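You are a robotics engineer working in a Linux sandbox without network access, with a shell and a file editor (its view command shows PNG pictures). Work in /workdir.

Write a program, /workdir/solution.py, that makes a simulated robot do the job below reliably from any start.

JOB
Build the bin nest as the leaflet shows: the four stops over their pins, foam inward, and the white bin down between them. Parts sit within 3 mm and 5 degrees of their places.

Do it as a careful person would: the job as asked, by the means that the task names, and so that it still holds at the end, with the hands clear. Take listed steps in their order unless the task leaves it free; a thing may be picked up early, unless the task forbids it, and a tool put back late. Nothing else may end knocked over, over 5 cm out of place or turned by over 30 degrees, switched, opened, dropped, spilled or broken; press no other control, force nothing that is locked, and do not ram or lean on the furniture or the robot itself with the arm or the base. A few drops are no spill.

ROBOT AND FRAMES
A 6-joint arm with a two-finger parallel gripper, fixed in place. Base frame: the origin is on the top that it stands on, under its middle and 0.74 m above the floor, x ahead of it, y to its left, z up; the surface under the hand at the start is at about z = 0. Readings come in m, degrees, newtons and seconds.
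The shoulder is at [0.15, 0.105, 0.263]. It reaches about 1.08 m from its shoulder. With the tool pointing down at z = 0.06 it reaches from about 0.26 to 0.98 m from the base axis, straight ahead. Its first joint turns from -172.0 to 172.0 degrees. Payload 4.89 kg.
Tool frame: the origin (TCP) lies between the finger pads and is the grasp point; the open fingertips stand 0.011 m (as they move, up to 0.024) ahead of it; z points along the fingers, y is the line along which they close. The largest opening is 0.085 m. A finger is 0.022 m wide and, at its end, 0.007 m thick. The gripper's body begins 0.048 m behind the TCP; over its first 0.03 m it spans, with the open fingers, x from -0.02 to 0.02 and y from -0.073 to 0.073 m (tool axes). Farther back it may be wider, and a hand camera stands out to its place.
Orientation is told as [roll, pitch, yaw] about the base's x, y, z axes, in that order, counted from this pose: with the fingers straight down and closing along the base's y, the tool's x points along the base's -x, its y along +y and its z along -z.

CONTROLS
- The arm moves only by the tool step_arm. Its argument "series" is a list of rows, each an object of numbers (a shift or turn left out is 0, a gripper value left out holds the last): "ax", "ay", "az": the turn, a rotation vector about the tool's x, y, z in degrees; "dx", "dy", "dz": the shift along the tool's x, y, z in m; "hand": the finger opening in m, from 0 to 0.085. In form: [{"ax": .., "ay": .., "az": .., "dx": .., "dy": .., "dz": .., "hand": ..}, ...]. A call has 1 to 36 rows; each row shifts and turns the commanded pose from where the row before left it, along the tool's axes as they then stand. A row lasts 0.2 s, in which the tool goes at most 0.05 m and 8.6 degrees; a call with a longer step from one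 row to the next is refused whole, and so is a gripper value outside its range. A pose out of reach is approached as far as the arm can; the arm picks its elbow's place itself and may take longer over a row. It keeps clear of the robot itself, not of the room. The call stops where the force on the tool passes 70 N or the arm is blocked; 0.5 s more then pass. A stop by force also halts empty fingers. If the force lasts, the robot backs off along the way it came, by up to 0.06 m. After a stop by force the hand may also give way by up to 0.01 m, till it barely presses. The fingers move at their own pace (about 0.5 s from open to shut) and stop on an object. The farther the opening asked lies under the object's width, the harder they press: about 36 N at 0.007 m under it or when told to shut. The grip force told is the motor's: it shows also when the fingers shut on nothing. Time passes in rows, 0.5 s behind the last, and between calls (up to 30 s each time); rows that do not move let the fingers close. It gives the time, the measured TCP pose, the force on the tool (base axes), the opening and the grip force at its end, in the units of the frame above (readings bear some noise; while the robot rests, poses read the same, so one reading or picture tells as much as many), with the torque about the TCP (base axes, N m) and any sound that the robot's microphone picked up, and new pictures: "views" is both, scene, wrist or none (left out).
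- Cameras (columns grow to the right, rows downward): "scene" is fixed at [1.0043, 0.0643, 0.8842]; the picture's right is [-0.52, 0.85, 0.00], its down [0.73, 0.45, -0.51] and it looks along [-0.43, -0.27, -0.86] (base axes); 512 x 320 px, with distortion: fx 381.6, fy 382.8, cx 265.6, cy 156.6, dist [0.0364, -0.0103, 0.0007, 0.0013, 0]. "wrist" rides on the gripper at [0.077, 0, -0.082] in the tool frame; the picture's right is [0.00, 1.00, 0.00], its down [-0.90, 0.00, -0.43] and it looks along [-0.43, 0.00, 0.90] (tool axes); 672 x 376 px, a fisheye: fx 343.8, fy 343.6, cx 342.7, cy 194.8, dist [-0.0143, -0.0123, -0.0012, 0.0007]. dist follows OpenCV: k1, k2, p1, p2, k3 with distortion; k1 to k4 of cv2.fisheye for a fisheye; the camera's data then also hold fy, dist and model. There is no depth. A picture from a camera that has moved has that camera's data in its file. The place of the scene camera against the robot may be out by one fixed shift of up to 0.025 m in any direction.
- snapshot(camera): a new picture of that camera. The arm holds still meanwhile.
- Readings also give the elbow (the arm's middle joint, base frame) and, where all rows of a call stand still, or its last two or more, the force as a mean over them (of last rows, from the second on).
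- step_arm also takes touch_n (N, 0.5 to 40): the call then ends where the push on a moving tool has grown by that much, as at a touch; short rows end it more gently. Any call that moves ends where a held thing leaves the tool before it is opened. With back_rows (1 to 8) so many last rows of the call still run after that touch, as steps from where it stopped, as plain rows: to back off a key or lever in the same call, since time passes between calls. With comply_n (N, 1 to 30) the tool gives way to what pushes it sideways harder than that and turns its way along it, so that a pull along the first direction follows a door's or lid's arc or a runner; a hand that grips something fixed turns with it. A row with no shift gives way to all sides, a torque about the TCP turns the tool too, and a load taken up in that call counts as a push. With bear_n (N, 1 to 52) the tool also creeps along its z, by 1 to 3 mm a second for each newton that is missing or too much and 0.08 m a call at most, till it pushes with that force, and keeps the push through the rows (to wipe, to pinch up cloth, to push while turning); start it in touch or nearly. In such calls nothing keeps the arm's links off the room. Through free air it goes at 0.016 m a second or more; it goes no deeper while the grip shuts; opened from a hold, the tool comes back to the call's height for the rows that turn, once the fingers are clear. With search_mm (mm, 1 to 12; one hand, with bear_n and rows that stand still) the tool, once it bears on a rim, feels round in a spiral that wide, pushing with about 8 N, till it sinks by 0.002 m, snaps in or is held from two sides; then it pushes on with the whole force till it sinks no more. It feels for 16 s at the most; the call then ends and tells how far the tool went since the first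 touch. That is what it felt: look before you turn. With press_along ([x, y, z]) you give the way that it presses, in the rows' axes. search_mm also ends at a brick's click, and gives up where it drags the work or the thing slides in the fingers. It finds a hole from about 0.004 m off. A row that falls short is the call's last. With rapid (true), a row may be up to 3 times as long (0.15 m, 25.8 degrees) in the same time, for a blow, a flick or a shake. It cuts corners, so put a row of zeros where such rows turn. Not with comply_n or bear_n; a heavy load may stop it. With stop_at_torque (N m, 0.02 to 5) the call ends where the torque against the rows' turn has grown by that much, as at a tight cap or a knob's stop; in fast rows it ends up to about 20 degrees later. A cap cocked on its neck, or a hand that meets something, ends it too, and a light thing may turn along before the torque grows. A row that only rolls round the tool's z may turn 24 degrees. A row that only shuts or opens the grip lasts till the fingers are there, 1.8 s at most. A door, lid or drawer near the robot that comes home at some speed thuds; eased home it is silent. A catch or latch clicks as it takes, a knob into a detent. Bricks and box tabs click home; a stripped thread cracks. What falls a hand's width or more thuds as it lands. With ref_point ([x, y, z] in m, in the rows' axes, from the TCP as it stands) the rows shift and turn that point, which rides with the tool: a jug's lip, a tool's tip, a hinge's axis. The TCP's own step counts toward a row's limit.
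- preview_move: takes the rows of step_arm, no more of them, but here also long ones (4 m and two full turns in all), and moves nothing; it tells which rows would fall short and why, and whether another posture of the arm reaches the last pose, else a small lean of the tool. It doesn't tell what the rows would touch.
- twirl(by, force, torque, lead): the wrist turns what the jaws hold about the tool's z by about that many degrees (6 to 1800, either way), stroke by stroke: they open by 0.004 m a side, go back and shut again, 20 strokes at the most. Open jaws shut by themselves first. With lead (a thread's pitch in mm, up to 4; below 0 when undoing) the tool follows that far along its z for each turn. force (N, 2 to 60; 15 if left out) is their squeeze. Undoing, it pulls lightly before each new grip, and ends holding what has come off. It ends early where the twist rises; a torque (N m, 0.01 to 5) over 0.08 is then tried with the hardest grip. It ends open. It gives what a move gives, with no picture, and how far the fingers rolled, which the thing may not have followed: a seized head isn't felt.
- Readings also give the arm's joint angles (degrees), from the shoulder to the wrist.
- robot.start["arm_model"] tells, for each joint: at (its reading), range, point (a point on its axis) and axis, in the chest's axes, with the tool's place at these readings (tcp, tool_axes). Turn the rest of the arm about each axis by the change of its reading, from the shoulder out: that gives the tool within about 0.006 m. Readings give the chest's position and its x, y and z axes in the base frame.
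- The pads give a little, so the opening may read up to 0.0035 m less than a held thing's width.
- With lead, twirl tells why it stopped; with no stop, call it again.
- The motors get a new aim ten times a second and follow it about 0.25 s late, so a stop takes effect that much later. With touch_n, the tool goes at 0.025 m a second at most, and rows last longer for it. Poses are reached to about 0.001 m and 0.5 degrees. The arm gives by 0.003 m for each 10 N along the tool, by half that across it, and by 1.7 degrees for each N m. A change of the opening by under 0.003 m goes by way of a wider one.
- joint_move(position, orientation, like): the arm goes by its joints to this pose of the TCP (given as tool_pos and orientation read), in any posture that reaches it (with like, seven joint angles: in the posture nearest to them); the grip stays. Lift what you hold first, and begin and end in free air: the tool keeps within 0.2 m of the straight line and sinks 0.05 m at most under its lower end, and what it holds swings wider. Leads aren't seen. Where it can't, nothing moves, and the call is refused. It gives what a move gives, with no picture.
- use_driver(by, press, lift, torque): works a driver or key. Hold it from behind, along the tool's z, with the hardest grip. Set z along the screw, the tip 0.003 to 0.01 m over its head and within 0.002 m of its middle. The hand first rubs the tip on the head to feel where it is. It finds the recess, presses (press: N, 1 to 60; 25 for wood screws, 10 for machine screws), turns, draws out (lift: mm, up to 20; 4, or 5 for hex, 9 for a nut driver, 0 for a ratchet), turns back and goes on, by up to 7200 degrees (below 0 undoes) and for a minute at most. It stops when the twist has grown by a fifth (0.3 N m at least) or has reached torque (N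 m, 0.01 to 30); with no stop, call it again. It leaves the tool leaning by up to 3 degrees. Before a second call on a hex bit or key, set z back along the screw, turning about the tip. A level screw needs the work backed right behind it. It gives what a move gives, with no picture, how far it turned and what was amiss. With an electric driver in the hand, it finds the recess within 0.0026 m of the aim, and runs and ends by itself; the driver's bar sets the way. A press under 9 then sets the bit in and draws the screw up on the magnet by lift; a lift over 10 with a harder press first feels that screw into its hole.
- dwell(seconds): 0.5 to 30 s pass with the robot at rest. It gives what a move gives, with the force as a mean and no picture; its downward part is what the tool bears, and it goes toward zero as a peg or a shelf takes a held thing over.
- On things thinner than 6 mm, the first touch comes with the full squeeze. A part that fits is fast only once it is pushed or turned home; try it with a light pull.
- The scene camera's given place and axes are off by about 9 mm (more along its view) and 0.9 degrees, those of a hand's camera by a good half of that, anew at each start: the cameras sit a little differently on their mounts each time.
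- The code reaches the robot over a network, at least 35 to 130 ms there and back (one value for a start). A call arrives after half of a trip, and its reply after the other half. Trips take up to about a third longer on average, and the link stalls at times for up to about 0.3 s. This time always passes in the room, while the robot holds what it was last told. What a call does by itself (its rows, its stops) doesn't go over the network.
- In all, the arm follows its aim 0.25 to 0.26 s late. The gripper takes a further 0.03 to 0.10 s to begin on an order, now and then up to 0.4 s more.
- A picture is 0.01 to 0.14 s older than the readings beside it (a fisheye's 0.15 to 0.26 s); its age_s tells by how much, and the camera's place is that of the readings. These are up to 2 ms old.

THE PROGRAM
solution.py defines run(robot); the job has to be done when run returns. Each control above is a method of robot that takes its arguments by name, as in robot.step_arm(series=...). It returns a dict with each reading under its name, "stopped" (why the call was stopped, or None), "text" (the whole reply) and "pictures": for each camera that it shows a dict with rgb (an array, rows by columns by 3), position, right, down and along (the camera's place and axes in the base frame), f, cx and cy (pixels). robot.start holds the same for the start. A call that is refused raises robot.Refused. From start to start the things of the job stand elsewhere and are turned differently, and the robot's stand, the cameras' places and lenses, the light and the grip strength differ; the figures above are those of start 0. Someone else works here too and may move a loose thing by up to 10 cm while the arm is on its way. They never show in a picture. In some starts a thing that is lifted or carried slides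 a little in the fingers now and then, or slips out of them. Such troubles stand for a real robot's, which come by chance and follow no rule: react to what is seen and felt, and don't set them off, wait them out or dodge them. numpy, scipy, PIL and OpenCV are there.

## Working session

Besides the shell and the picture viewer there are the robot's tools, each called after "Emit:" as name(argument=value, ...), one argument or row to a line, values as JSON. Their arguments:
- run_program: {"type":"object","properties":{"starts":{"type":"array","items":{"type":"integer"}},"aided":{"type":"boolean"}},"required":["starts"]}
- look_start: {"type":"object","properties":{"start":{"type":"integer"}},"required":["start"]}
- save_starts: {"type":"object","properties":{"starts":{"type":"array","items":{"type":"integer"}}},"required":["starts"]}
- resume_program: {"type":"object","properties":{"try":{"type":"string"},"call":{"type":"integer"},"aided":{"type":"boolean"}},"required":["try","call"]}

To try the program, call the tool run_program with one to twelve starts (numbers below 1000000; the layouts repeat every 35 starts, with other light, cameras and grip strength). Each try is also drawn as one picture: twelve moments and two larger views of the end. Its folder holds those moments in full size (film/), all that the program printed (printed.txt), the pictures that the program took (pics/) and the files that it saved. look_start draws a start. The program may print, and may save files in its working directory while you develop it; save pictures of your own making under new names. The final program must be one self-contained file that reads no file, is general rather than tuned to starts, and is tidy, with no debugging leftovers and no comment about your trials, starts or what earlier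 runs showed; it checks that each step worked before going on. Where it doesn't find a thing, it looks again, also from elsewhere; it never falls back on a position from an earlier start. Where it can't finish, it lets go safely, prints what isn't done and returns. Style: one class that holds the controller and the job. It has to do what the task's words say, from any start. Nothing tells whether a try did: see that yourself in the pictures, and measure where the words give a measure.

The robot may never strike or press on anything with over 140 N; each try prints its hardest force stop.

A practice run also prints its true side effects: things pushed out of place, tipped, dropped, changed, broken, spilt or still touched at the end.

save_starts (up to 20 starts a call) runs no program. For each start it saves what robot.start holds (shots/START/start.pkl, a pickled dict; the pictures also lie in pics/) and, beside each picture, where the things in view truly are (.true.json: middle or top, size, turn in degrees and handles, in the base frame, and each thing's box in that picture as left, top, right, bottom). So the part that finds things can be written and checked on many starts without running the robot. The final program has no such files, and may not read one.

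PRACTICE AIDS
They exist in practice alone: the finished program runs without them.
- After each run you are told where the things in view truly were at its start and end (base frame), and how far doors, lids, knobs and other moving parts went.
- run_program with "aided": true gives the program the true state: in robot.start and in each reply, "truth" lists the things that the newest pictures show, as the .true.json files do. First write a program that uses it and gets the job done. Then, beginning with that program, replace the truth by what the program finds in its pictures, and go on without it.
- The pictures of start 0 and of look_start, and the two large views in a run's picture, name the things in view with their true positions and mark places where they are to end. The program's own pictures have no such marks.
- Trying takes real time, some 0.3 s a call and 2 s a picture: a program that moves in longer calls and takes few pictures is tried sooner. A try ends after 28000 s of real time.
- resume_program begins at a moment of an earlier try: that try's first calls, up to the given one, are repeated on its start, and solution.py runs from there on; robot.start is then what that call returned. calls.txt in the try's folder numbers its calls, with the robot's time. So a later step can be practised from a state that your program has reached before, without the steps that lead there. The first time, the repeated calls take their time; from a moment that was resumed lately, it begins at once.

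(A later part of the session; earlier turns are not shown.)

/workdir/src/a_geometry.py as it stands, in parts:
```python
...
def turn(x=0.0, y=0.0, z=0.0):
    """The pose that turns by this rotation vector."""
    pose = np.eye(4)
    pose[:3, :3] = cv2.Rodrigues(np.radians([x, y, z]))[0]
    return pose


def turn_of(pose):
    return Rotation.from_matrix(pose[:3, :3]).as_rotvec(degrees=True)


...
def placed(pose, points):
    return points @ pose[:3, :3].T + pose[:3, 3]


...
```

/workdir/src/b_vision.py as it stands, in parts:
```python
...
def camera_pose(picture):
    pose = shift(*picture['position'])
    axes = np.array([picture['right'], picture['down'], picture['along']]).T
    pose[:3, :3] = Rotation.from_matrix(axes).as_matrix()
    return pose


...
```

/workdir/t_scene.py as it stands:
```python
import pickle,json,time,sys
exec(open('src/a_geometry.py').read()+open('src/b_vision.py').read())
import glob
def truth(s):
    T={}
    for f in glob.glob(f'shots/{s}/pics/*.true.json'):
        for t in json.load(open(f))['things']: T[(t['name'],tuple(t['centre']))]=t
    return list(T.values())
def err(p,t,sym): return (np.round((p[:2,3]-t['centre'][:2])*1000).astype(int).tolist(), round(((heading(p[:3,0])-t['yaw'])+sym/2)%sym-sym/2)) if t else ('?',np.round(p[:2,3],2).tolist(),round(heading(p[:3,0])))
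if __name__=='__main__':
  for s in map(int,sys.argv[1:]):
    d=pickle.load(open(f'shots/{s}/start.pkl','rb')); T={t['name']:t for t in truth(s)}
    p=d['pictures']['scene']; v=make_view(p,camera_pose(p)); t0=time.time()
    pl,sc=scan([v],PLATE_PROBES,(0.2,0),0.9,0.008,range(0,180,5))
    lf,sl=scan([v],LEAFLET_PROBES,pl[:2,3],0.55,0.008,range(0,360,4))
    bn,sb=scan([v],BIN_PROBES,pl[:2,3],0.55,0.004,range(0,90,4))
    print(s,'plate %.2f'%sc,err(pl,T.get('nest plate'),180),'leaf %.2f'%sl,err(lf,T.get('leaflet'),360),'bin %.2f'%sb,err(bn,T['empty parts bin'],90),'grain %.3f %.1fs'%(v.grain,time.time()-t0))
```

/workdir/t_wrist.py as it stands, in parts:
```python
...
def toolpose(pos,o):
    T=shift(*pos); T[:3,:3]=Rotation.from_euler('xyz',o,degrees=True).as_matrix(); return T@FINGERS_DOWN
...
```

View /workdir/start0/pics/000_scene.png

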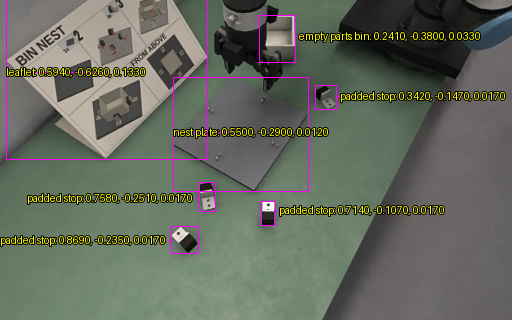

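View /workdir/start0/pics/000_wrist.png

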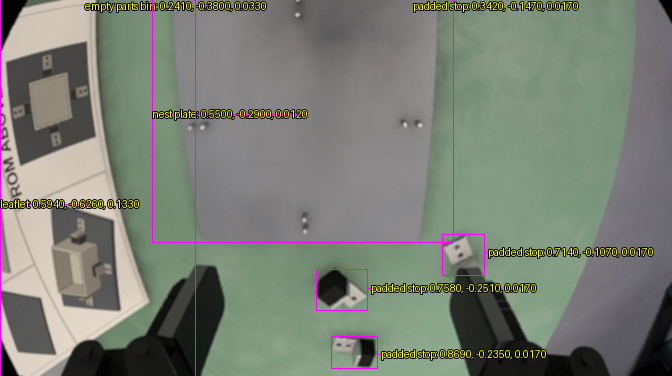

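```bash
cd /workdir; python3 -c "
import pickle,json,numpy as np
for s in (0,1,7):
    d=pickle.load(open(f'shots/{s}/start.pkl','rb'))
    print(d.keys())
    print(json.dumps(d['arm_model']))
    print(d['joint angles'],d['tool_pos'],d['orientation'],d['chest position'],d['chest axes'])
    print({k:v for k,v in d['pictures']['wrist'].items() if k!='rgb'})
"
cat > lay.py <<'E'
from t_scene import *
for s in range(35):
    T=truth(s); d=pickle.load(open(f'shots/{s}/start.pkl','rb'))
    print(s,np.round(d['tool_pos'],2).tolist(),d['orientation'][2],' | '.join('%s %.2f %.2f %d'%(t['name'].split()[-1],*t['centre'][:2],t['yaw']) for t in sorted(T,key=lambda t:t['name'])))
E
python3 lay.py; cat runs/006_start0/calls.txt | head -60
```

```text
dict_keys(['stopped', 'text', 'time_s', 'tool_pos', 'orientation', 'contact_force', 'torque', 'opening', 'grasp_force', 'joint angles', 'elbow', 'chest position', 'chest axes', 'pictures', 'arm_model'])
{"at": [-40.76, 13.32, 0.0, 105.47, 118.79, 90.0, -40.76], "range": [[-170.0, 170.0], [-95.0, 112.0], [0.0, 0.0], [2.0, 164.0], [-66.0, 273.0], [-170.0, 170.0], [-175.0, 175.0]], "point": [[0.06, 0.0, 0.0], [0.1501, 0.1045, 0.0], [0.1501, 0.1045, 0.0], [0.1387, -0.0586, 0.4136], [0.3989, -0.2829, 0.2248], [0.4819, -0.1867, 0.2248], [0.5576, -0.252, 0.1248]], "axis": [[0.0, 0.0, 1.0], [0.6529, 0.7574, 0.0], [0.0, 0.0, 0.0], [0.6529, 0.7574, 0.0], [-0.6529, -0.7574, 0.0], [-0.7574, 0.6529, 0.0], [0.0, 0.0, -1.0]], "slides": [false, false, false, false, false, false, false], "tcp": [0.5576, -0.252, -0.0173], "tool_axes": [[-1.0, 0.0, 0.0], [0.0, 1.0, 0.0], [0.0, 0.0, -1.0]]}
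[-40.8, 13.3, 0.0, 105.5, 118.8, 90.0, -40.8] [0.5576, -0.2519, 0.2455] [0.0, 0.0, 0.0] [-0.0001, -0.0001, 0.2629] [[1.0, 0.0, 0.0], [0.0, 1.0, 0.0], [0.0, 0.0, 1.0]]
{'position': array([ 0.4817, -0.2514,  0.327 ]), 'right': array([0.e+00, 1.e+00, 1.e-04]), 'down': array([ 9.026e-01, -1.000e-04,  4.305e-01]), 'along': array([ 4.305e-01,  1.000e-04, -9.026e-01]), 'f': 343.8, 'cx': 342.7, 'cy': 194.8, 'fy': 343.6, 'dist': array([-0.0143, -0.0123, -0.0012,  0.0007]), 'model': 'fisheye', 'age_s': 0.222}
dict_keys(['stopped', 'text', 'time_s', 'tool_pos', 'orientation', 'contact_force', 'torque', 'opening', 'grasp_force', 'joint angles', 'elbow', 'chest position', 'chest axes', 'pictures', 'arm_model'])
{"at": [-43.77, 1.33, 0.0, 109.09, 110.42, 90.0, -43.77], "range": [[-170.0, 170.0], [-95.0, 112.0], [0.0, 0.0], [2.0, 164.0], [-66.0, 273.0], [-170.0, 170.0], [-175.0, 175.0]], "point": [[0.06, 0.0, 0.0], [0.1555, 0.0996, 0.0], [0.1555, 0.0996, 0.0], [0.072, -0.0018, 0.4249], [0.3372, -0.2559, 0.2882], [0.4251, -0.1642, 0.2882], [0.4973, -0.2334, 0.1882]], "axis": [[0.0, 0.0, 1.0], [0.6918, 0.7221, 0.0], [0.0, 0.0, 0.0], [0.6918, 0.7221, 0.0], [-0.6918, -0.7221, 0.0], [-0.7221, 0.6918, 0.0], [0.0, 0.0, -1.0]], "slides": [false, false, false, false, false, false, false], "tcp": [0.4973, -0.2334, 0.0461], "tool_axes": [[-1.0, 0.0, 0.0], [0.0, 1.0, 0.0], [0.0, 0.0, -1.0]]}
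[-43.8, 1.3, 0.0, 109.1, 110.4, 90.0, -43.8] [0.4973, -0.2334, 0.3091] [0.0, 0.0, 0.0] [0.0001, 0.0, 0.2629] [[1.0, 0.0, 0.0], [0.0, 1.0, 0.0], [0.0, 0.0, 1.0]]
{'position': array([ 0.4197, -0.2326,  0.3904]), 'right': array([-4.e-04,  1.e+00,  3.e-04]), 'down': array([9.027e-01, 2.000e-04, 4.302e-01]), 'along': array([ 4.302e-01,  4.000e-04, -9.027e-01]), 'f': 343.8, 'cx': 342.7, 'cy': 194.8, 'fy': 343.6, 'dist': array([-0.0143, -0.0123, -0.0012,  0.0007]), 'model': 'fisheye', 'age_s': 0.196}
dict_keys(['stopped', 'text', 'time_s', 'tool_pos', 'orientation', 'contact_force', 'torque', 'opening', 'grasp_force', 'joint angles', 'elbow', 'chest position', 'chest axes', 'pictures', 'arm_model'])
{"at": [-94.66, -5.54, 0.0, 116.52, 110.98, 89.99, -94.64], "range": [[-170.0, 170.0], [-95.0, 112.0], [0.0, 0.0], [2.0, 164.0], [-66.0, 273.0], [-170.0, 170.0], [-175.0, 175.0]], "point": [[0.06, 0.0, 0.0], [0.1975, -0.0112, 0.0], [0.1975, -0.0112, 0.0], [0.0703, 0.0403, 0.423], [0.0406, -0.3245, 0.2827], [0.1672, -0.3348, 0.2827], [0.1591, -0.4344, 0.1827]], "axis": [[0.0, 0.0, 1.0], [0.9967, -0.0812, 0.0], [0.0, 0.0, 0.0], [0.9967, -0.0812, 0.0], [-0.9967, 0.0812, 0.0], [0.0812, 0.9967, 0.0], [0.0002, -0.0001, -1.0]], "slides": [false, false, false, false, false, false, false], "tcp": [0.1591, -0.4345, 0.0407], "tool_axes": [[-1.0, 0.0002, -0.0002], [0.0002, 1.0, -0.0001], [0.0002, -0.0001, -1.0]]}
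[-94.7, -5.5, 0.0, 116.5, 111.0, 90.0, -94.6] [0.1591, -0.4344, 0.3036] [0.0, 0.0, 0.0] [0.0002, -0.0, 0.263] [[1.0, 0.0, 0.0], [0.0, 1.0, 0.0], [0.0, 0.0, 1.0]]
{'position': array([ 0.0831, -0.4349,  0.3851]), 'right': array([-0.0011,  1.    ,  0.0011]), 'down': array([9.022e-01, 5.000e-04, 4.312e-01]), 'along': array([ 0.4312,  0.0016, -0.9022]), 'f': 343.8, 'cx': 342.7, 'cy': 194.8, 'fy': 343.6, 'dist': array([-0.0143, -0.0123, -0.0012,  0.0007]), 'model': 'fisheye', 'age_s': 0.176}
0 [0.56, -0.25, 0.25] 0.0 bin 0.24 -0.38 -149 | leaflet 0.59 -0.63 178 | plate 0.55 -0.29 180 | stop 0.71 -0.11 -150 | stop 0.87 -0.23 -101 | stop 0.76 -0.25 44 | stop 0.34 -0.15 64
1 [0.5, -0.23, 0.31] 0.0 bin 0.29 -0.27 -152 | leaflet 0.46 -0.51 -175 | plate 0.55 -0.19 180 | stop 0.74 -0.06 54 | stop 0.90 -0.17 -95 | stop 0.76 -0.22 114 | stop 0.38 0.01 -22
2 [0.42, -0.27, 0.24] 0.0 bin 0.21 -0.37 154 | leaflet 0.61 -0.57 -174 | plate 0.50 -0.29 180 | stop 0.60 -0.09 -155 | stop 0.80 -0.31 -107 | stop 0.72 -0.32 133 | stop 0.33 -0.12 -11
3 [0.36, 0.28, 0.31] 0.1 bin 0.36 0.25 -82 | leaflet 0.58 0.45 -92 | plate 0.29 0.55 -90 | stop 0.15 0.79 -100 | stop 0.32 0.85 143 | stop 0.36 0.75 -128 | stop 0.16 0.36 81
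4 [0.26, -0.35, 0.25] 0.0 bin 0.30 -0.25 173 | leaflet 0.55 -0.48 172 | plate 0.55 -0.19 -180 | stop 0.66 -0.01 -173 | stop 0.86 -0.11 -175 | stop 0.79 -0.23 -14 | stop 0.41 -0.01 -9
5 [0.46, -0.41, 0.33] 0.0 bin 0.22 -0.32 157 | leaflet 0.57 -0.60 178 | plate 0.50 -0.29 180 | stop 0.69 -0.23 -155 | stop 0.79 -0.17 -122 | stop 0.70 -0.44 -54 | stop 0.42 -0.10 -42
6 [0.54, 0.05, 0.27] 0.0 bin 0.28 -0.27 -157 | plate 0.55 -0.19 180 | stop 0.76 -0.07 -162 | stop 0.88 -0.18 -113 | stop 0.76 -0.15 168 | stop 0.37 -0.01 52
7 [0.16, -0.43, 0.3] 0.0 bin 0.24 -0.34 159 | stop 0.77 -0.12 105 | stop 0.73 -0.29 -90 | stop 0.79 -0.38 52 | stop 0.36 -0.14 -41
8 [0.27, -0.39, 0.25] 0.0 bin 0.25 -0.35 -160 | leaflet 0.46 -0.61 -176 | plate 0.55 -0.29 -180 | stop 0.77 -0.22 -148 | stop 0.88 -0.24 -64 | stop 0.73 -0.39 110 | stop 0.35 -0.17 -30
9 [0.46, -0.25, 0.24] 0.0 bin 0.30 -0.36 177 | leaflet 0.60 -0.56 177 | plate 0.55 -0.29 180 | stop 0.64 -0.10 -137 | stop 0.75 -0.24 22 | stop 0.78 -0.33 145 | stop 0.42 -0.10 0
10 [0.25, -0.42, 0.31] 0.0 bin 0.31 -0.39 -172 | leaflet 0.58 -0.59 -173 | plate 0.55 -0.29 -180 | stop 0.77 -0.15 -127 | stop 0.90 -0.32 -69 | stop 0.78 -0.34 108 | stop 0.35 -0.20 1
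11 [0.45, 0.39, 0.32] 0.0 bin 0.39 0.25 -63 | leaflet 0.59 0.64 -96 | plate 0.29 0.55 -90 | stop 0.08 0.64 -104 | stop 0.12 0.80 33 | stop 0.37 0.80 139 | stop 0.22 0.29 102
12 [0.49, 0.08, 0.26] 0.0 bin 0.29 -0.36 -140 | stop 0.73 -0.09 -133 | stop 0.81 -0.20 52 | stop 0.74 -0.28 -147 | stop 0.43 -0.12 -11
13 [0.58, 0.12, 0.26] 0.0 bin 0.31 -0.34 -164 | stop 0.65 -0.10 -144 | stop 0.93 -0.23 -77 | stop 0.82 -0.30 -179 | stop 0.36 -0.15 7
14 [0.29, 0.49, 0.27] 0.1 bin 0.34 0.27 -80 | leaflet 0.56 0.46 -86 | plate 0.29 0.55 -90 | stop 0.18 0.74 -62 | stop 0.17 0.87 -65 | stop 0.30 0.82 -143 | stop 0.22 0.25 -118
15 [0.26, 0.39, 0.3] 0.1 bin 0.33 0.23 -132 | leaflet 0.57 0.48 -94 | plate 0.29 0.55 -90 | stop 0.24 0.75 -80 | stop 0.26 0.88 1 | stop 0.39 0.79 27 | stop 0.12 0.34 -31
16 [0.57, -0.04, 0.24] 0.0 bin 0.30 -0.39 1 | plate 0.55 -0.29 180 | stop 0.77 -0.11 43 | stop 0.83 -0.23 107 | stop 0.78 -0.32 141 | stop 0.35 -0.20 -163
17 [0.59, -0.03, 0.25] 0.0 bin 0.27 -0.35 -139 | plate 0.55 -0.29 180 | stop 0.79 -0.21 -171 | stop 0.91 -0.22 -100 | stop 0.81 -0.28 143 | stop 0.33 -0.16 1
18 [0.3, -0.41, 0.24] 0.0 bin 0.36 -0.84 -111 | leaflet 0.59 -0.43 -79 | plate 0.29 -0.55 -90 | stop 0.26 -0.35 -59 | stop 0.32 -0.27 137 | stop 0.35 -0.34 20 | stop 0.16 -0.78 49
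19 [0.54, 0.12, 0.27] -0.1 bin 0.28 -0.34 -168 | stop 0.72 -0.09 -22 | stop 0.88 -0.20 -46 | stop 0.77 -0.33 155 | stop 0.33 -0.22 -28
20 [0.59, -0.13, 0.33] 0.0 bin 0.84 -0.39 -40 | leaflet 0.80 -0.03 -45 | plate 0.59 -0.18 -45 | stop 0.32 -0.13 7 | stop 0.36 -0.06 48 | stop 0.46 0.03 -79 | stop 0.56 -0.43 96
21 [0.5, 0.15, 0.31] 0.0 bin 0.30 -0.23 -155 | stop 0.65 -0.01 -130 | stop 0.86 -0.19 16 | stop 0.76 -0.22 145 | stop 0.41 -0.01 -10
22 [0.43, 0.39, 0.27] 0.0 bin 0.32 0.24 -110 | leaflet 0.56 0.58 -89 | plate 0.29 0.55 -90 | stop 0.12 0.75 -146 | stop 0.28 0.91 25 | stop 0.23 0.76 -152 | stop 0.12 0.36 177
23 [0.3, -0.31, 0.33] 0.1 bin 0.24 -0.31 -154 | leaflet 0.48 -0.54 178 | plate 0.55 -0.24 180 | stop 0.74 -0.03 80 | stop 0.85 -0.17 -105 | stop 0.74 -0.28 140 | stop 0.32 -0.16 -40
24 [0.22, -0.43, 0.31] 0.0 bin 0.25 -0.40 -3 | leaflet 0.47 -0.62 175 | plate 0.50 -0.29 -180 | stop 0.62 -0.11 180 | stop 0.74 -0.21 96 | stop 0.73 -0.34 -26 | stop 0.31 -0.24 -3
25 [0.41, -0.42, 0.3] 0.1 bin 0.25 -0.34 179 | leaflet 0.56 -0.59 169 | plate 0.55 -0.29 180 | stop 0.69 -0.08 -155 | stop 0.86 -0.14 -46 | stop 0.74 -0.25 153 | stop 0.34 -0.23 -45
26 [0.38, 0.47, 0.31] 0.1 bin 0.38 0.27 -70 | leaflet 0.59 0.49 -87 | plate 0.29 0.55 -90 | stop 0.10 0.69 -87 | stop 0.17 0.76 2 | stop 0.33 0.82 -175 | stop 0.08 0.38 51
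27 [0.57, 0.28, 0.32] -0.1 bin 0.84 -0.02 -6 | leaflet 0.52 0.15 -4 | stop 0.41 -0.28 -6 | stop 0.21 -0.24 11 | stop 0.34 -0.09 137 | stop 0.81 -0.19 162
28 [0.28, -0.38, 0.34] 0.0 bin 0.29 -0.38 -132 | leaflet 0.52 -0.63 179 | plate 0.55 -0.29 180 | stop 0.75 -0.15 175 | stop 0.91 -0.36 -89 | stop 0.79 -0.41 180 | stop 0.32 -0.24 27
29 [0.46, -0.09, 0.32] 0.2 bin 0.29 -0.35 160 | plate 0.55 -0.29 180 | stop 0.79 -0.15 -151 | stop 0.89 -0.25 -87 | stop 0.75 -0.32 144 | stop 0.34 -0.23 -22
30 [0.48, 0.05, 0.33] 0.0 bin 0.29 -0.26 -150 | plate 0.55 -0.19 180 | stop 0.76 -0.01 -151 | stop 0.86 -0.04 37 | stop 0.75 -0.10 -178 | stop 0.41 0.02 24
31 [0.41, -0.26, 0.25] 0.0 bin 0.85 -0.34 -50 | plate 0.59 -0.18 -45 | stop 0.31 -0.17 -74 | stop 0.37 0.04 36 | stop 0.44 -0.03 24 | stop 0.63 -0.46 -56
32 [0.47, -0.05, 0.27] 0.0 bin 0.86 -0.34 -34 | leaflet 0.79 0.06 -41 | plate 0.59 -0.18 -45 | stop 0.37 -0.23 134 | stop 0.35 0.08 55 | stop 0.41 -0.01 -56 | stop 0.58 -0.48 40
33 [0.5, -0.16, 0.31] 0.0 bin 0.27 -0.38 -156 | plate 0.55 -0.29 180 | stop 0.72 -0.09 19 | stop 0.87 -0.37 -64 | stop 0.80 -0.25 108 | stop 0.42 -0.11 -41
34 [0.53, 0.04, 0.27] 0.0 bin 0.27 -0.26 160 | plate 0.55 -0.19 180 | stop 0.68 0.00 -139 | stop 0.80 -0.08 -79 | stop 0.81 -0.17 154 | stop 0.37 0.02 -179
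1 2.0 s step_arm
2 3.0 s step_arm
3 4.2 s step_arm
4 5.2 s step_arm
5 6.4 s step_arm
6 7.4 s step_arm
7 8.6 s step_arm
8 9.6 s step_arm
9 13.2 s step_arm
10 14.2 s step_arm
11 15.2 s step_arm
12 16.0 s step_arm
13 18.4 s step_arm
14 19.4 s step_arm
15 20.6 s step_arm
16 21.6 s step_arm
17 22.8 s step_arm
18 23.8 s step_arm
19 28.8 s step_arm
20 29.9 s step_arm
21 31.1 s step_arm
22 32.1 s step_arm
23 33.1 s step_arm
24 34.1 s step_arm
25 35.3 s step_arm
26 36.3 s step_arm
27 39.0 s step_arm
28 40.1 s step_arm
29 41.1 s step_arm
30 41.9 s step_arm
31 43.3 s step_arm
32 44.3 s step_arm
33 45.4 s step_arm
34 46.4 s step_arm
35 47.6 s step_arm
36 48.6 s step_arm
37 52.7 s step_arm
38 53.7 s step_arm
39 54.9 s step_arm
40 55.9 s step_arm
41 56.9 s step_arm
42 57.9 s step_arm
43 59.1 s step_arm
44 60.1 s step_arm
45 61.9 s step_arm
46 62.9 s step_arm
47 63.9 s step_arm
48 64.7 s step_arm
49 66.8 s step_arm
50 67.8 s step_arm
51 68.8 s step_arm
52 69.8 s step_arm
53 71.0 s step_arm
54 72.0 s step_arm
55 74.6 s step_arm
56 76.8 s step_arm
57 77.8 s step_arm
58 79.0 s step_arm
59 80.0 s step_arm
60 81.5 s step_arm
```

```bash
cd /workdir; cat runs/006_start0/printed.txt | head -120; ls runs/006_start0 runs/006_start0/pics | head -60
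```

```text
go [ 0.7227 -0.102   0.08  ] -> [0.7231, -0.1033, 0.079] [0.1, 0.2, 29.9] [-0.9, 0.4, 0.2] [-0.01, -0.04, 0.01] 0.0552 0.1 None 2.0 -50.2
snap pre -> [0.7229, -0.1039, 0.0793] [0.1, 0.0, 29.8] [0.4, 0.0, -0.6] [-0.03, -0.01, 0.01] 0.0552 0.0 None 3.0 -50.3
go [ 0.7227 -0.102   0.027 ] -> [0.7224, -0.1026, 0.026] [0.1, 0.0, 29.8] [-0.1, 0.1, 0.6] [0.02, -0.02, 0.03] 0.0552 0.1 None 4.2 -50.2
snap at -> [0.7225, -0.1026, 0.0258] [0.1, 0.0, 29.8] [0.2, 0.0, 0.5] [0.01, 0.0, -0.02] 0.0552 0.1 None 5.2 -50.2
hand 0.0 -> [0.7225, -0.1026, 0.0258] [0.1, 0.0, 29.8] [-0.1, 0.9, 0.2] [0.02, 0.01, -0.03] 0.0 29.0 None 6.4 -50.2
snap held -> [0.7225, -0.1026, 0.0258] [0.1, 0.0, 29.8] [0.1, -0.1, 0.2] [0.01, 0.01, -0.02] 0.0 28.9 None 7.4 -50.2
go [ 0.7227 -0.102   0.085 ] -> [0.7218, -0.1013, 0.0841] [0.0, 0.0, 29.8] [0.5, 0.0, 0.1] [0.0, 0.02, 0.02] 0.0 28.8 None 8.6 -50.1
snap held -> [0.722, -0.1014, 0.084] [0.1, 0.0, 29.8] [0.3, 0.2, 0.1] [0.03, -0.01, 0.03] 0.0 28.5 None 9.6 -50.1
go [ 0.55   -0.2101  0.085 ] -> [0.5513, -0.2095, 0.0854] [0.2, -0.1, -89.9] [-0.3, -0.1, -0.1] [0.01, 0.01, 0.01] 0.0 28.4 None 13.2 52.2
go [ 0.55   -0.2101  0.055 ] -> [0.5504, -0.2102, 0.0554] [0.1, -0.1, -89.7] [0.1, 0.2, -0.8] [0.01, 0.0, 0.03] 0.0 28.8 None 14.2 52.0
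snap held -> [0.5503, -0.2102, 0.0555] [0.2, -0.1, -89.7] [0.0, -0.5, 1.0] [-0.01, -0.01, 0.04] 0.0 28.8 None 15.2 52.0
go [ 0.5497 -0.21    0.055 ] -> [0.5503, -0.2102, 0.0555] [0.2, -0.1, -89.7] [-0.2, 0.2, 0.0] [0.01, -0.03, -0.01] 0.0 28.7 None 16.0 52.0
go [ 0.5497 -0.21    0.031 ] -> [0.5499, -0.2102, 0.0357] [0.2, -0.1, -89.7] [0.5, 0.3, 0.4] [0.0, -0.01, 0.0] 0.0 29.1 stopped in row 8: the force on the tool changed by as much as was asked; the commanded pose now lies on the row's line, as far along as the tool got 18.4 51.9
time_s: 18.4
tool_pos: [0.5499, -0.2102, 0.0357]
orientation: [0.2, -0.1, -89.7]
contact_force: [0.5, 0.3, 0.4]
torque: [0.0, -0.01, 0.0]
opening: 0.0
grasp_force: 29.1
joint angles: [-37.8, 32.4, 0.0, 119.0, 151.6, 90.0, 51.9]
elbow: [0.244, -0.1345, 0.6207]
joints allow a turn about the tool's z of: [120.0, -220.0]
chest position: [-0.0001, -0.0001, 0.2629]
chest axes: [[1.0, 0.0, 0.0], [0.0, 1.0, 0.0], [0.0, 0.0, 1.0]]
stopped in row 8: the force on the tool changed by as much as was asked; the commanded pose now lies on the row's line, as far along as the tool got
snap in -> [0.5499, -0.2102, 0.0357] [0.2, -0.1, -89.7] [-0.1, 0.1, 0.9] [-0.02, -0.01, -0.01] 0.0 29.2 None 19.4 51.9
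hand 0.045 -> [0.5491, -0.21, 0.0355] [0.2, -0.1, -89.7] [0.6, -0.2, 0.2] [-0.01, 0.03, 0.0] 0.0452 0.0 None 20.6 51.9
snap in -> [0.5492, -0.21, 0.0355] [0.2, -0.1, -89.7] [-0.4, -0.2, -0.1] [-0.01, -0.01, 0.0] 0.0452 0.0 None 21.6 51.9
go [ 0.55   -0.2101  0.09  ] -> [0.55, -0.21, 0.09] [0.0, 0.3, -90.3] [0.1, -0.5, -0.2] [0.03, 0.02, 0.01] 0.0452 0.1 None 22.8 52.4
snap in -> [0.5498, -0.2098, 0.0901] [-0.1, 0.3, -90.2] [0.7, 0.7, -1.3] [0.0, 0.01, -0.01] 0.0452 0.1 None 23.8 52.4
go [ 0.8709 -0.2252  0.08  ] -> [0.871, -0.2252, 0.0773] [0.4, -0.3, 78.6] [0.4, 0.5, 0.0] [-0.04, 0.0, 0.03] 0.0551 0.1 None 28.8 -103.4
snap pre -> [0.8707, -0.2259, 0.0774] [0.2, -0.3, 78.4] [0.2, 0.2, -0.2] [0.02, -0.03, -0.02] 0.0551 0.0 None 29.9 -103.2
go [ 0.8709 -0.2252  0.027 ] -> [0.8706, -0.2269, 0.0248] [0.3, -0.3, 78.4] [0.8, 1.1, 1.1] [0.06, -0.03, 0.02] 0.0551 0.1 None 31.1 -103.3
snap at -> [0.8705, -0.227, 0.025] [0.2, -0.3, 78.4] [0.1, -0.4, 0.3] [-0.03, -0.01, 0.03] 0.0551 0.1 None 32.1 -103.3
hand 0.0 -> [0.8706, -0.227, 0.0252] [0.2, -0.3, 78.9] [-0.2, -1.1, -0.4] [0.01, 0.03, 0.01] 0.0292 36.1 None 33.1 -103.8
snap held -> [0.8706, -0.227, 0.0252] [0.2, -0.3, 78.9] [0.6, -1.2, -0.6] [0.01, -0.01, 0.01] 0.0292 36.0 None 34.1 -103.8
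go [ 0.8709 -0.2252  0.085 ] -> [0.8707, -0.2273, 0.0815] [0.3, -0.3, 78.9] [0.8, 0.1, -1.0] [0.01, 0.0, -0.01] 0.0292 36.6 None 35.3 -103.8
snap held -> [0.8711, -0.2274, 0.0818] [0.2, -0.3, 78.9] [-0.2, 0.5, -0.5] [0.03, 0.02, -0.01] 0.0292 36.0 None 36.3 -103.8
go [ 0.4666 -0.29    0.085 ] -> [0.4655, -0.2898, 0.0816] [0.1, 0.0, -0.2] [0.2, -0.1, -0.2] [-0.01, 0.04, 0.01] 0.0292 36.4 None 39.0 -51.0
go [ 0.4666 -0.29    0.055 ] -> [0.4658, -0.2903, 0.0528] [0.0, -0.1, -0.1] [-0.6, 0.3, -0.5] [0.01, 0.01, 0.01] 0.0292 36.0 None 40.1 -51.1
snap held -> [0.4657, -0.2901, 0.0529] [0.1, 0.0, -0.1] [-0.7, 0.3, -0.2] [-0.02, 0.0, -0.01] 0.0292 35.5 None 41.1 -51.1
go [ 0.4675 -0.2899  0.055 ] -> [0.4673, -0.2904, 0.0538] [0.1, 0.0, -0.1] [0.1, 0.9, -0.6] [0.01, -0.01, -0.01] 0.029 35.8 None 41.9 -50.9
go [ 0.4675 -0.2899  0.031 ] -> [0.4677, -0.2897, 0.0488] [0.1, 0.0, -0.1] [-0.7, 0.4, 2.0] [0.01, 0.05, 0.01] 0.029 36.5 stopped in row 4: the force on the tool changed by as much as was asked; the commanded pose now lies on the row's line, as far along as the tool got 43.3 -50.8
time_s: 43.3
tool_pos: [0.4677, -0.2897, 0.0488]
orientation: [0.1, 0.0, -0.1]
contact_force: [-0.7, 0.4, 2.0]
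torque: [0.01, 0.05, 0.01]
opening: 0.029
grasp_force: 36.5
joint angles: [-51.0, 28.1, 0.0, 124.2, 152.3, 89.9, -50.8]
elbow: [0.1908, -0.1515, 0.6396]
joints allow a turn about the tool's z of: [220.0, -120.0]
chest position: [-0.0001, -0.0001, 0.2629]
chest axes: [[1.0, 0.0, 0.0], [0.0, 1.0, 0.0], [0.0, 0.0, 1.0]]
stopped in row 4: the force on the tool changed by as much as was asked; the commanded pose now lies on the row's line, as far along as the tool got
snap in -> [0.4677, -0.2897, 0.0488] [0.1, 0.0, -0.1] [0.6, -0.1, 0.0] [0.0, 0.02, 0.0] 0.029 36.1 None 44.3 -50.8
hand 0.045 -> [0.4677, -0.2897, 0.0488] [0.1, 0.0, -0.1] [-0.2, -0.3, 0.1] [0.02, 0.01, -0.01] 0.0455 0.1 None 45.4 -50.8
snap in -> [0.4678, -0.2897, 0.0488] [0.1, 0.0, -0.1] [0.0, 0.1, 1.2] [0.0, 0.02, 0.0] 0.0455 0.0 None 46.4 -50.8
go [ 0.4666 -0.29    0.09  ] -> [0.4666, -0.2894, 0.0901] [0.1, 0.0, -0.1] [-0.4, -0.3, -0.3] [0.02, 0.02, 0.01] 0.0455 0.0 None 47.6 -50.9
snap in -> [0.4667, -0.2896, 0.09] [0.1, 0.0, -0.1] [0.1, -0.7, -1.0] [-0.01, 0.01, 0.01] 0.0455 0.0 None 48.6 -50.9
go [ 0.753  -0.2559  0.08  ] -> [0.753, -0.2564, 0.0781] [-0.1, -0.2, -136.1] [-0.3, 0.8, -0.3] [-0.01, 0.01, 0.0] 0.0552 0.0 None 52.7 105.4
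snap pre -> [0.7529, -0.2566, 0.0782] [-0.1, 0.0, -136.2] [-0.7, -0.4, 0.1] [-0.02, 0.04, -0.01] 0.0552 0.1 None 53.7 105.4
go [ 0.753  -0.2559  0.027 ] -> [0.753, -0.256, 0.0256] [-0.1, 0.0, -136.2] [0.3, 0.2, -0.5] [-0.03, 0.04, 0.0] 0.0552 0.0 None 54.9 105.4
snap at -> [0.753, -0.2561, 0.0259] [-0.1, 0.0, -136.2] [0.5, 0.7, 0.3] [0.0, 0.01, -0.01] 0.0552 0.0 None 55.9 105.4
hand 0.0 -> [0.753, -0.2561, 0.026] [-0.1, 0.0, -136.2] [0.4, -0.6, 0.0] [0.01, -0.03, 0.0] 0.0289 35.8 None 56.9 105.4
snap held -> [0.753, -0.2561, 0.026] [-0.1, 0.0, -136.2] [0.7, 0.1, -0.8] [-0.02, -0.04, 0.02] 0.0289 35.4 None 57.9 105.4
go [ 0.753  -0.2559  0.085 ] -> [0.7529, -0.2565, 0.0823] [-0.1, 0.0, -136.2] [0.4, 0.2, -0.7] [0.04, -0.03, -0.03] 0.0289 36.0 None 59.1 105.4
snap held -> [0.7531, -0.2564, 0.0826] [-0.1, 0.0, -136.2] [0.1, 1.2, -0.1] [0.05, 0.05, -0.02] 0.0289 36.1 None 60.1 105.4
go [ 0.6364 -0.29    0.085 ] -> [0.6369, -0.2916, 0.0835] [-0.1, -0.2, 179.9] [0.3, -0.9, -1.2] [-0.03, 0.01, 0.03] 0.0289 35.7 None 61.9 141.4
go [ 0.6364 -0.29    0.055 ] -> [0.6368, -0.2917, 0.054] [0.1, -0.3, 180.0] [1.0, -0.4, -0.7] [0.01, 0.0, 0.01] 0.0289 35.6 None 62.9 141.3
snap held -> [0.6368, -0.2918, 0.0543] [0.1, -0.3, 180.0] [0.0, 0.7, -0.6] [-0.01, -0.04, -0.02] 0.0289 36.1 None 63.9 141.3
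go [ 0.636  -0.2882  0.055 ] -> [0.6361, -0.2889, 0.0543] [0.1, -0.3, 180.0] [-0.5, 0.9, -0.2] [0.01, -0.01, 0.01] 0.0289 35.8 None 64.7 141.5
go [ 0.636  -0.2882  0.031 ] -> [0.6358, -0.2899, 0.0377] [0.0, -0.3, 180.0] [-0.2, 0.0, -0.5] [-0.03, -0.01, 0.0] 0.0289 36.0 stopped in row 7: the force on the tool changed by as much as was asked; the commanded pose now lies on the row's line, as far along as the tool got 66.8 141.4
time_s: 66.8
tool_pos: [0.6358, -0.2899, 0.0377]
orientation: [0.0, -0.3, 180.0]
contact_force: [-0.2, 0.0, -0.5]
torque: [-0.03, -0.01, 0.0]
opening: 0.0289
grasp_force: 36.0
joint angles: [-38.6, 41.4, 0.0, 98.9, 140.1, 90.2, 141.4]
elbow: [0.2871, -0.1717, 0.5816]
joints allow a turn about the tool's z of: [30.0, -310.0]
chest position: [-0.0001, -0.0001, 0.2629]
chest axes: [[1.0, 0.0, 0.0], [0.0, 1.0, 0.0], [0.0, 0.0, 1.0]]
stopped in row 7: the force on the tool changed by as much as was asked; the commanded pose now lies on the row's line, as far along as the tool got
snap in -> [0.6358, -0.2899, 0.0377] [0.0, -0.3, 180.0] [0.6, -0.1, 1.3] [0.01, -0.02, -0.01] 0.0289 35.6 None 67.8 141.4
hand 0.045 -> [0.6358, -0.2899, 0.0376] [0.0, -0.3, 180.0] [-0.2, 0.4, -0.2] [0.03, 0.0, -0.01] 0.0454 0.1 None 68.8 141.4
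snap in -> [0.6358, -0.2899, 0.0377] [0.0, -0.3, 180.0] [0.1, -0.5, 0.2] [0.01, 0.0, -0.01] 0.0454 0.1 None 69.8 141.4
go [ 0.6364 -0.29    0.09  ] -> [0.6365, -0.2892, 0.0886] [-0.2, 0.2, 180.0] [0.2, 0.2, 0.8] [-0.01, -0.02, -0.01] 0.0453 0.0 None 71.0 141.3
snap in -> [0.6366, -0.2894, 0.0886] [-0.2, 0.2, 180.0] [0.0, 0.1, 0.4] [0.03, 0.03, 0.0] 0.0459 0.0 None 72.0 141.3
go [ 0.6364 -0.29    0.09  ] -> [0.636, -0.2885, 0.0894] [0.0, 0.2, -100.2] [0.5, 0.3, -0.7] [0.0, 0.03, -0.01] 0.0459 0.0 None 74.6 61.5
go [ 0.3363 -0.1587  0.08  ] -> [0.3358, -0.1546, 0.0793] [0.5, 0.0, -116.2] [0.2, -1.0, -0.9] [0.0, 0.02, -0.03] 0.0555 0.0 None 76.8 61.6
snap pre -> [0.3359, -0.1543, 0.0795] [0.2, 0.0, -116.1] [0.3, 0.1, -0.1] [0.01, -0.01, 0.01] 0.0555 0.1 None 77.8 61.8
go [ 0.3363 -0.1587  0.027 ] -> [0.3362, -0.154, 0.0261] [0.1, 0.0, -116.1] [0.6, -0.1, 0.3] [-0.01, 0.01, 0.01] 0.0555 0.0 None 79.0 61.9
snap at -> [0.3362, -0.154, 0.0264] [0.2, 0.0, -116.1] [0.1, -0.4, 0.2] [0.01, 0.02, 0.0] 0.0555 0.1 None 80.0 61.9
hand 0.0 -> [0.3362, -0.154, 0.0264] [0.2, 0.0, -116.1] [0.5, 0.2, 0.8] [0.01, -0.02, -0.02] 0.0291 35.8 None 81.5 61.9
snap held -> [0.3362, -0.154, 0.0264] [0.2, 0.0, -116.1] [-0.1, -0.8, 0.6] [0.01, 0.0, 0.02] 0.0291 35.0 None 82.5 61.9
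go [ 0.3363 -0.1587  0.085 ] -> [0.3371, -0.1547, 0.084] [0.2, 0.0, -116.1] [0.0, 0.5, -0.3] [-0.02, -0.02, -0.01] 0.0291 35.7 None 83.7 61.9
snap held -> [0.3372, -0.1548, 0.0838] [0.2, 0.0, -116.1] [-0.4, 0.0, 0.1] [-0.02, 0.0, 0.0] 0.0291 35.8 None 84.7 61.9
go [ 0.55   -0.3669  0.085 ] -> [0.4755, -0.2935, 0.0847] [0.0, 0.1, -39.9] [-0.4, -0.1, 0.6] [0.02, -0.01, 0.01] 0.0 29.5 stopped in row 12: the held thing left the tool; the commanded pose is now the measured one 87.6 -10.7
go [ 0.55   -0.3669  0.085 ] -> [0.5498, -0.3668, 0.0846] [0.1, 0.1, 89.8] [-0.2, -1.0, -0.5] [-0.02, -0.01, -0.01] 0.0 29.3 None 91.6 -139.3
go [ 0.55   -0.3669  0.055 ] -> [0.5498, -0.3673, 0.0537] [0.1, 0.1, 89.7] [-0.5, -0.2, -0.1] [0.0, -0.03, -0.02] 0.0 29.1 None 92.6 -139.1
snap held -> [0.5498, -0.3673, 0.0538] [0.1, 0.1, 89.7] [0.1, 0.5, 0.2] [0.01, 0.02, 0.03] 0.0 28.7 None 93.6 -139.1
go [ 0.5502 -0.3665  0.055 ] -> [0.5503, -0.3669, 0.0537] [0.1, 0.1, 89.7] [0.1, 0.1, 0.7] [-0.05, 0.0, -0.01] 0.0 29.0 None 94.4 -139.0
go [ 0.5502 -0.3665  0.031 ] -> [0.5502, -0.3668, 0.036] [0.1, 0.1, 89.7] [-0.3, 0.4, 0.9] [0.02, -0.03, -0.01] 0.0 26.1 stopped in row 8: the force on the tool changed by as much as was asked; the commanded pose now lies on the row's line, as far along as the tool got 96.7 -139.1
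time_s: 96.7
tool_pos: [0.5502, -0.3668, 0.036]
orientation: [0.1, 0.1, 89.7]
contact_force: [-0.3, 0.4, 0.9]
torque: [0.02, -0.03, -0.01]
opening: 0.0
grasp_force: 26.1
joint angles: [-49.4, 38.8, 0.0, 105.0, 143.8, 90.1, -139.1]
elbow: [0.2389, -0.2006, 0.5951]
joints allow a turn about the tool's z of: [310.0, -30.0]
chest position: [-0.0001, -0.0001, 0.2629]
chest axes: [[1.0, 0.0, 0.0], [0.0, 1.0, 0.0], [0.0, 0.0, 1.0]]
runs/006_start0:
calls.txt
film
film.png
log.pkl
pics
printed.txt
solution.py

runs/006_start0/pics:
000_scene.json
000_scene.png
000_wrist.json
000_wrist.png
002_wrist.json
002_wrist.png
004_wrist.json
004_wrist.png
007_wrist.json
007_wrist.png
009_wrist.json
009_wrist.png
013_wrist.json
013_wrist.png
017_wrist.json
017_wrist.png
019_wrist.json
019_wrist.png
021_wrist.json
021_wrist.png
024_wrist.json
024_wrist.png
027_wrist.json
027_wrist.png
029_wrist.json
029_wrist.png
032_wrist.json
032_wrist.png
035_wrist.json
035_wrist.png
039_wrist.json
039_wrist.png
041_wrist.json
041_wrist.png
044_wrist.json
044_wrist.png
047_wrist.json
047_wrist.png
049_wrist.json
049_wrist.png
051_wrist.json
051_wrist.png
054_wrist.json
054_wrist.png
057_wrist.json
057_wrist.png
061_wrist.json
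061_wrist.png
063_wrist.json
063_wrist.png
```

```bash
cd /workdir; cat > m3.py <<'E'
import pickle,numpy as np,cv2,sys
L=pickle.load(open(sys.argv[1],'rb'))
print([(i,l['name']) for i,l in enumerate(L)])
idx=list(map(int,sys.argv[2:]))
ims=[cv2.putText(np.ascontiguousarray(L[i]['pic']['rgb'][...,::-1]),f"{i} {L[i]['name']}",(40,20),0,.6,(0,255,255),1) for i in idx]
while len(ims)%2: ims.append(ims[0]*0)
cv2.imwrite('pics/m.png',np.vstack([np.hstack(ims[i:i+2]) for i in range(0,len(ims),2)]))
E
python3 m3.py runs/006_start0/log.pkl 7 8 10 11 18 21
```

```text
[(0, 'pre'), (1, 'at'), (2, 'held'), (3, 'held'), (4, 'held'), (5, 'in'), (6, 'in'), (7, 'in'), (8, 'pre'), (9, 'at'), (10, 'held'), (11, 'held'), (12, 'held'), (13, 'in'), (14, 'in'), (15, 'in'), (16, 'pre'), (17, 'at'), (18, 'held'), (19, 'held'), (20, 'held'), (21, 'in'), (22, 'in'), (23, 'in'), (24, 'pre'), (25, 'at'), (26, 'held'), (27, 'held'), (28, 'held'), (29, 'in'), (30, 'in'), (31, 'in'), (32, 'bin'), (33, 'bin'), (34, 'bin'), (35, 'bin'), (36, 'bin'), (37, 'bin'), (38, 'bin'), (39, 'bin'), (40, 'end')]
```

View /workdir/pics/m.png

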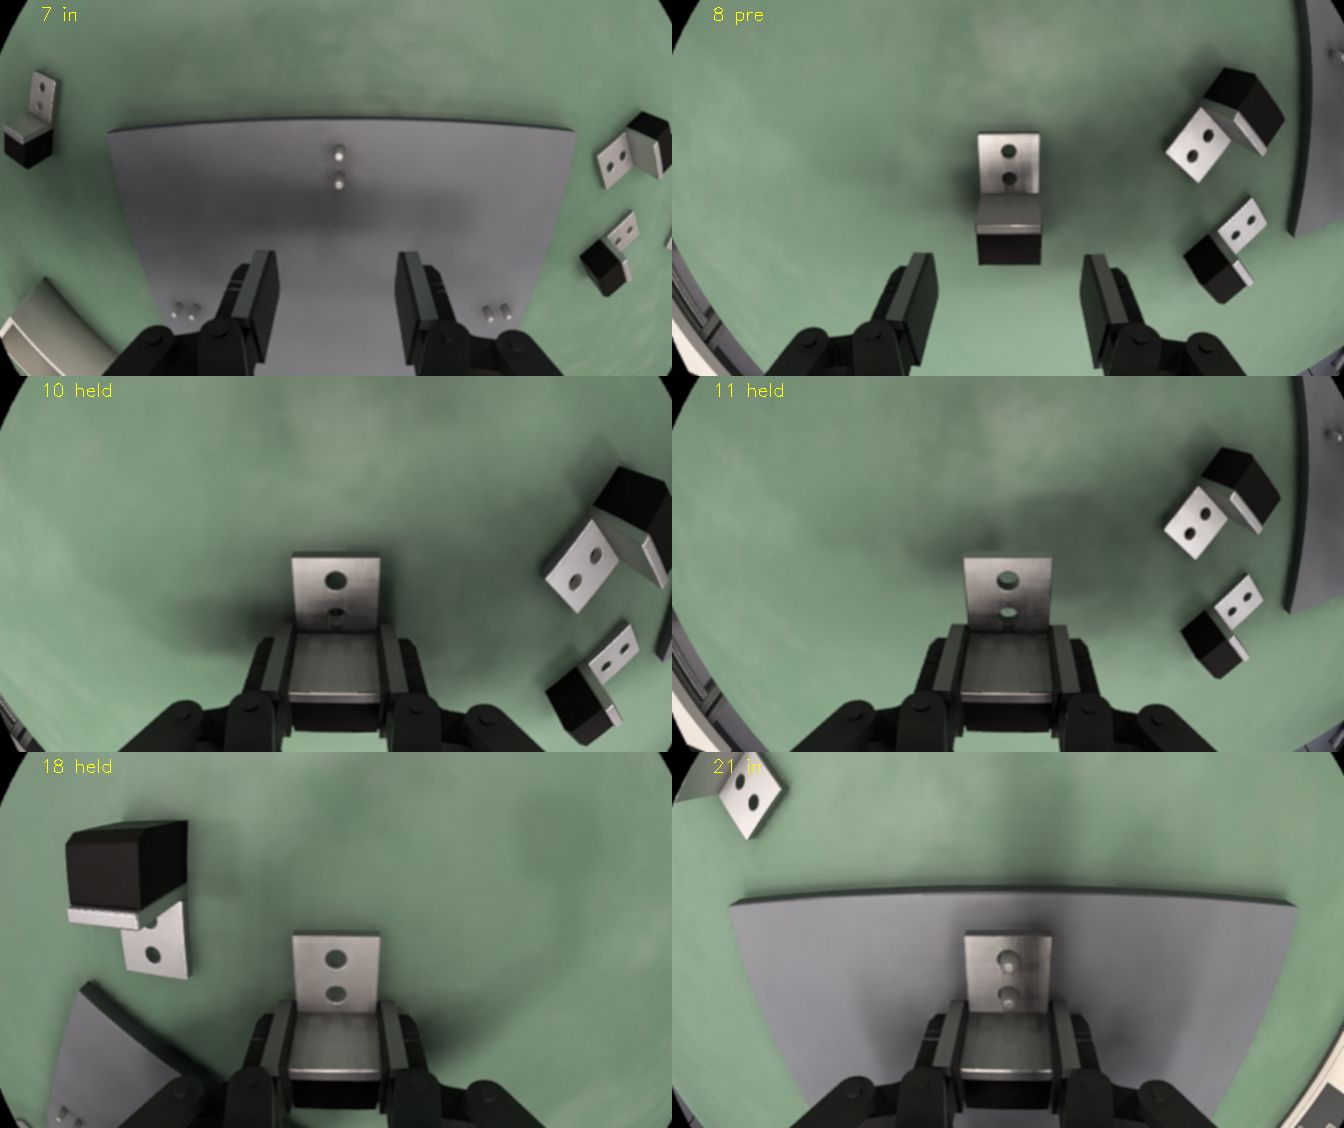

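```bash
cd /workdir; grep AX runs/007_start0/printed.txt | cut -c1-600; python3 m3.py runs/006_start0/log.pkl 32 33 34 35 36 40 >/dev/null; cat > c1.py <<'E'
from t_wrist import *
zs={}
for s in range(35):
    for t in truth(s): zs.setdefault(t['name'],set()).add((t['centre'][2],tuple(t['size'])))
print(zs)
for f in ('005','006','007'):
    L=pickle.load(open(f'runs/{f}_start0/log.pkl','rb')); out=[]
    for l in L:
        if l['pic'].get('model')!='fisheye': continue
        T=toolpose(l['pos'],l['ori']); C=camera_pose(l['pic']); M=inv(T)@C
        out.append(np.r_[turn_of(inv(turn(y=-25.5)@turn(z=90))@M),(C[:3,3]-placed(T,np.array([0.077,0,-0.0813])))*1000])
    out=np.array(out); print(f,out.mean(0).round(3),out.std(0).round(3))
print(L[0]['truth'])
E
python3 c1.py
```

```text
AX 0 [[-17, 2, -2], [-18, 1, -2], [-21, 1, -2], [-18, 3, 1], [-21, 3, 1], [-24, 3, 1], [-21, 3, 1], [-18, 3, 1], [-15, 7, 2], [-12, 6, 2], [-10, 6, 2], [-16, 3, 5], [-13, 4, 5], [-10, 4, 5]]
AX 1 [[-10, 1, 5], [-10, -2, 5], [-15, 5, 6], [-15, 2, 7], [-10, 4, 3], [-10, 4, 6], [-11, 7, 6], [-20, 3, 5], [-18, 3, 6], [-18, 6, 6], [-19, 3, 5], [-18, 3, 6], [-19, 5, 6], [-18, 8, 6]]
AX 2 [[-18, 8, 3], [-18, 8, 0], [-18, 8, -3], [-18, 8, -6], [-18, 12, -1], [-18, 12, -4], [-18, 8, -1], [-18, 8, 2], [-18, 8, 5], [-19, -2, 4], [-19, -2, 7], [-19, -2, 10], [-21, -1, 8], [-20, 0, 6]]
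AX down [[-16, 6, 9], [-19, 10, -2], [-27, 5, -4], [-31, 12, 2], [-28, 4, 1], [-24, 12, 2], [-25, 12, 10], [-26, 11, 33], [-23, 4, 53], [-24, -12, 74]]
AX {'stopped': None, 'text': 'every row is in reach', 'every row is in reach': '', 'truth': [{'name': 'padded stop', 'centre': [0.714, -0.107, 0.017], 'size': [0.057, 0.029, 0.034], 'yaw': -150.0, 'tilt': 1, 'foot_top_z': [0.0, 0.035]}, {'name': 'padded stop', 'centre': [0.869, -0.235, 0.017], 'size': [0.057, 0.029, 0.034], 'yaw': -101.0, 'tilt': 1, 'foot_top_z': [0.0, 0.035]}, {'name': 'padded stop', 'centre': [0.758, -0.251, 0.017], 'size': [0.057, 0.029, 0.034], 'yaw': 44.0, 'tilt': 1, 'foot_top_z': [0.0, 0.035]}, {'name': 'padded stop', 'centre': [0.342, -0.147, 0.017], 'size': [0.057, 0.0
AX {'stopped': None, 'text': 'every row is in reach', 'every row is in reach': '', 'truth': [{'name': 'padded stop', 'centre': [0.714, -0.107, 0.017], 'size': [0.057, 0.029, 0.034], 'yaw': -150.0, 'tilt': 1, 'foot_top_z': [0.0, 0.035]}, {'name': 'padded stop', 'centre': [0.869, -0.235, 0.017], 'size': [0.057, 0.029, 0.034], 'yaw': -101.0, 'tilt': 1, 'foot_top_z': [0.0, 0.035]}, {'name': 'padded stop', 'centre': [0.758, -0.251, 0.017], 'size': [0.057, 0.029, 0.034], 'yaw': 44.0, 'tilt': 1, 'foot_top_z': [0.0, 0.035]}, {'name': 'padded stop', 'centre': [0.342, -0.147, 0.017], 'size': [0.057, 0.0
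{'padded stop': {(0.017, (0.057, 0.029, 0.034))}, 'empty parts bin': {(0.033, (0.127, 0.12, 0.066))}, 'nest plate': {(0.012, (0.27, 0.25, 0.024))}, 'leaflet': {(0.133, (0.42, 0.193, 0.265))}}
005 [-1.00e-03  1.00e-03 -8.00e-03  1.10e+00  6.43e-01 -1.55e-01] [0.035 0.035 0.032 0.16  0.158 0.178]
006 [ 0.01  -0.005  0.004  1.154  0.701 -0.116] [0.027 0.027 0.032 0.18  0.15  0.186]
007 [-0.012  0.029 -0.008  0.963  0.602 -0.213] [0.039 0.034 0.013 0.131 0.071 0.098]
[{'name': 'padded stop', 'centre': [0.714, -0.107, 0.017], 'size': [0.057, 0.029, 0.034], 'yaw': -150.0, 'tilt': 1, 'foot_top_z': [0.0, 0.035]}, {'name': 'padded stop', 'centre': [0.869, -0.235, 0.017], 'size': [0.057, 0.029, 0.034], 'yaw': -101.0, 'tilt': 1, 'foot_top_z': [0.0, 0.035]}, {'name': 'padded stop', 'centre': [0.758, -0.251, 0.017], 'size': [0.057, 0.029, 0.034], 'yaw': 44.0, 'tilt': 1, 'foot_top_z': [0.0, 0.035]}, {'name': 'padded stop', 'centre': [0.342, -0.147, 0.017], 'size': [0.057, 0.029, 0.034], 'yaw': 64.0, 'tilt': 1, 'foot_top_z': [0.0, 0.035]}, {'name': 'empty parts bin', 'centre': [0.241, -0.38, 0.033], 'size': [0.127, 0.12, 0.066], 'yaw': -149.0, 'tilt': 0, 'foot_top_z': [0.0, 0.066]}]
```

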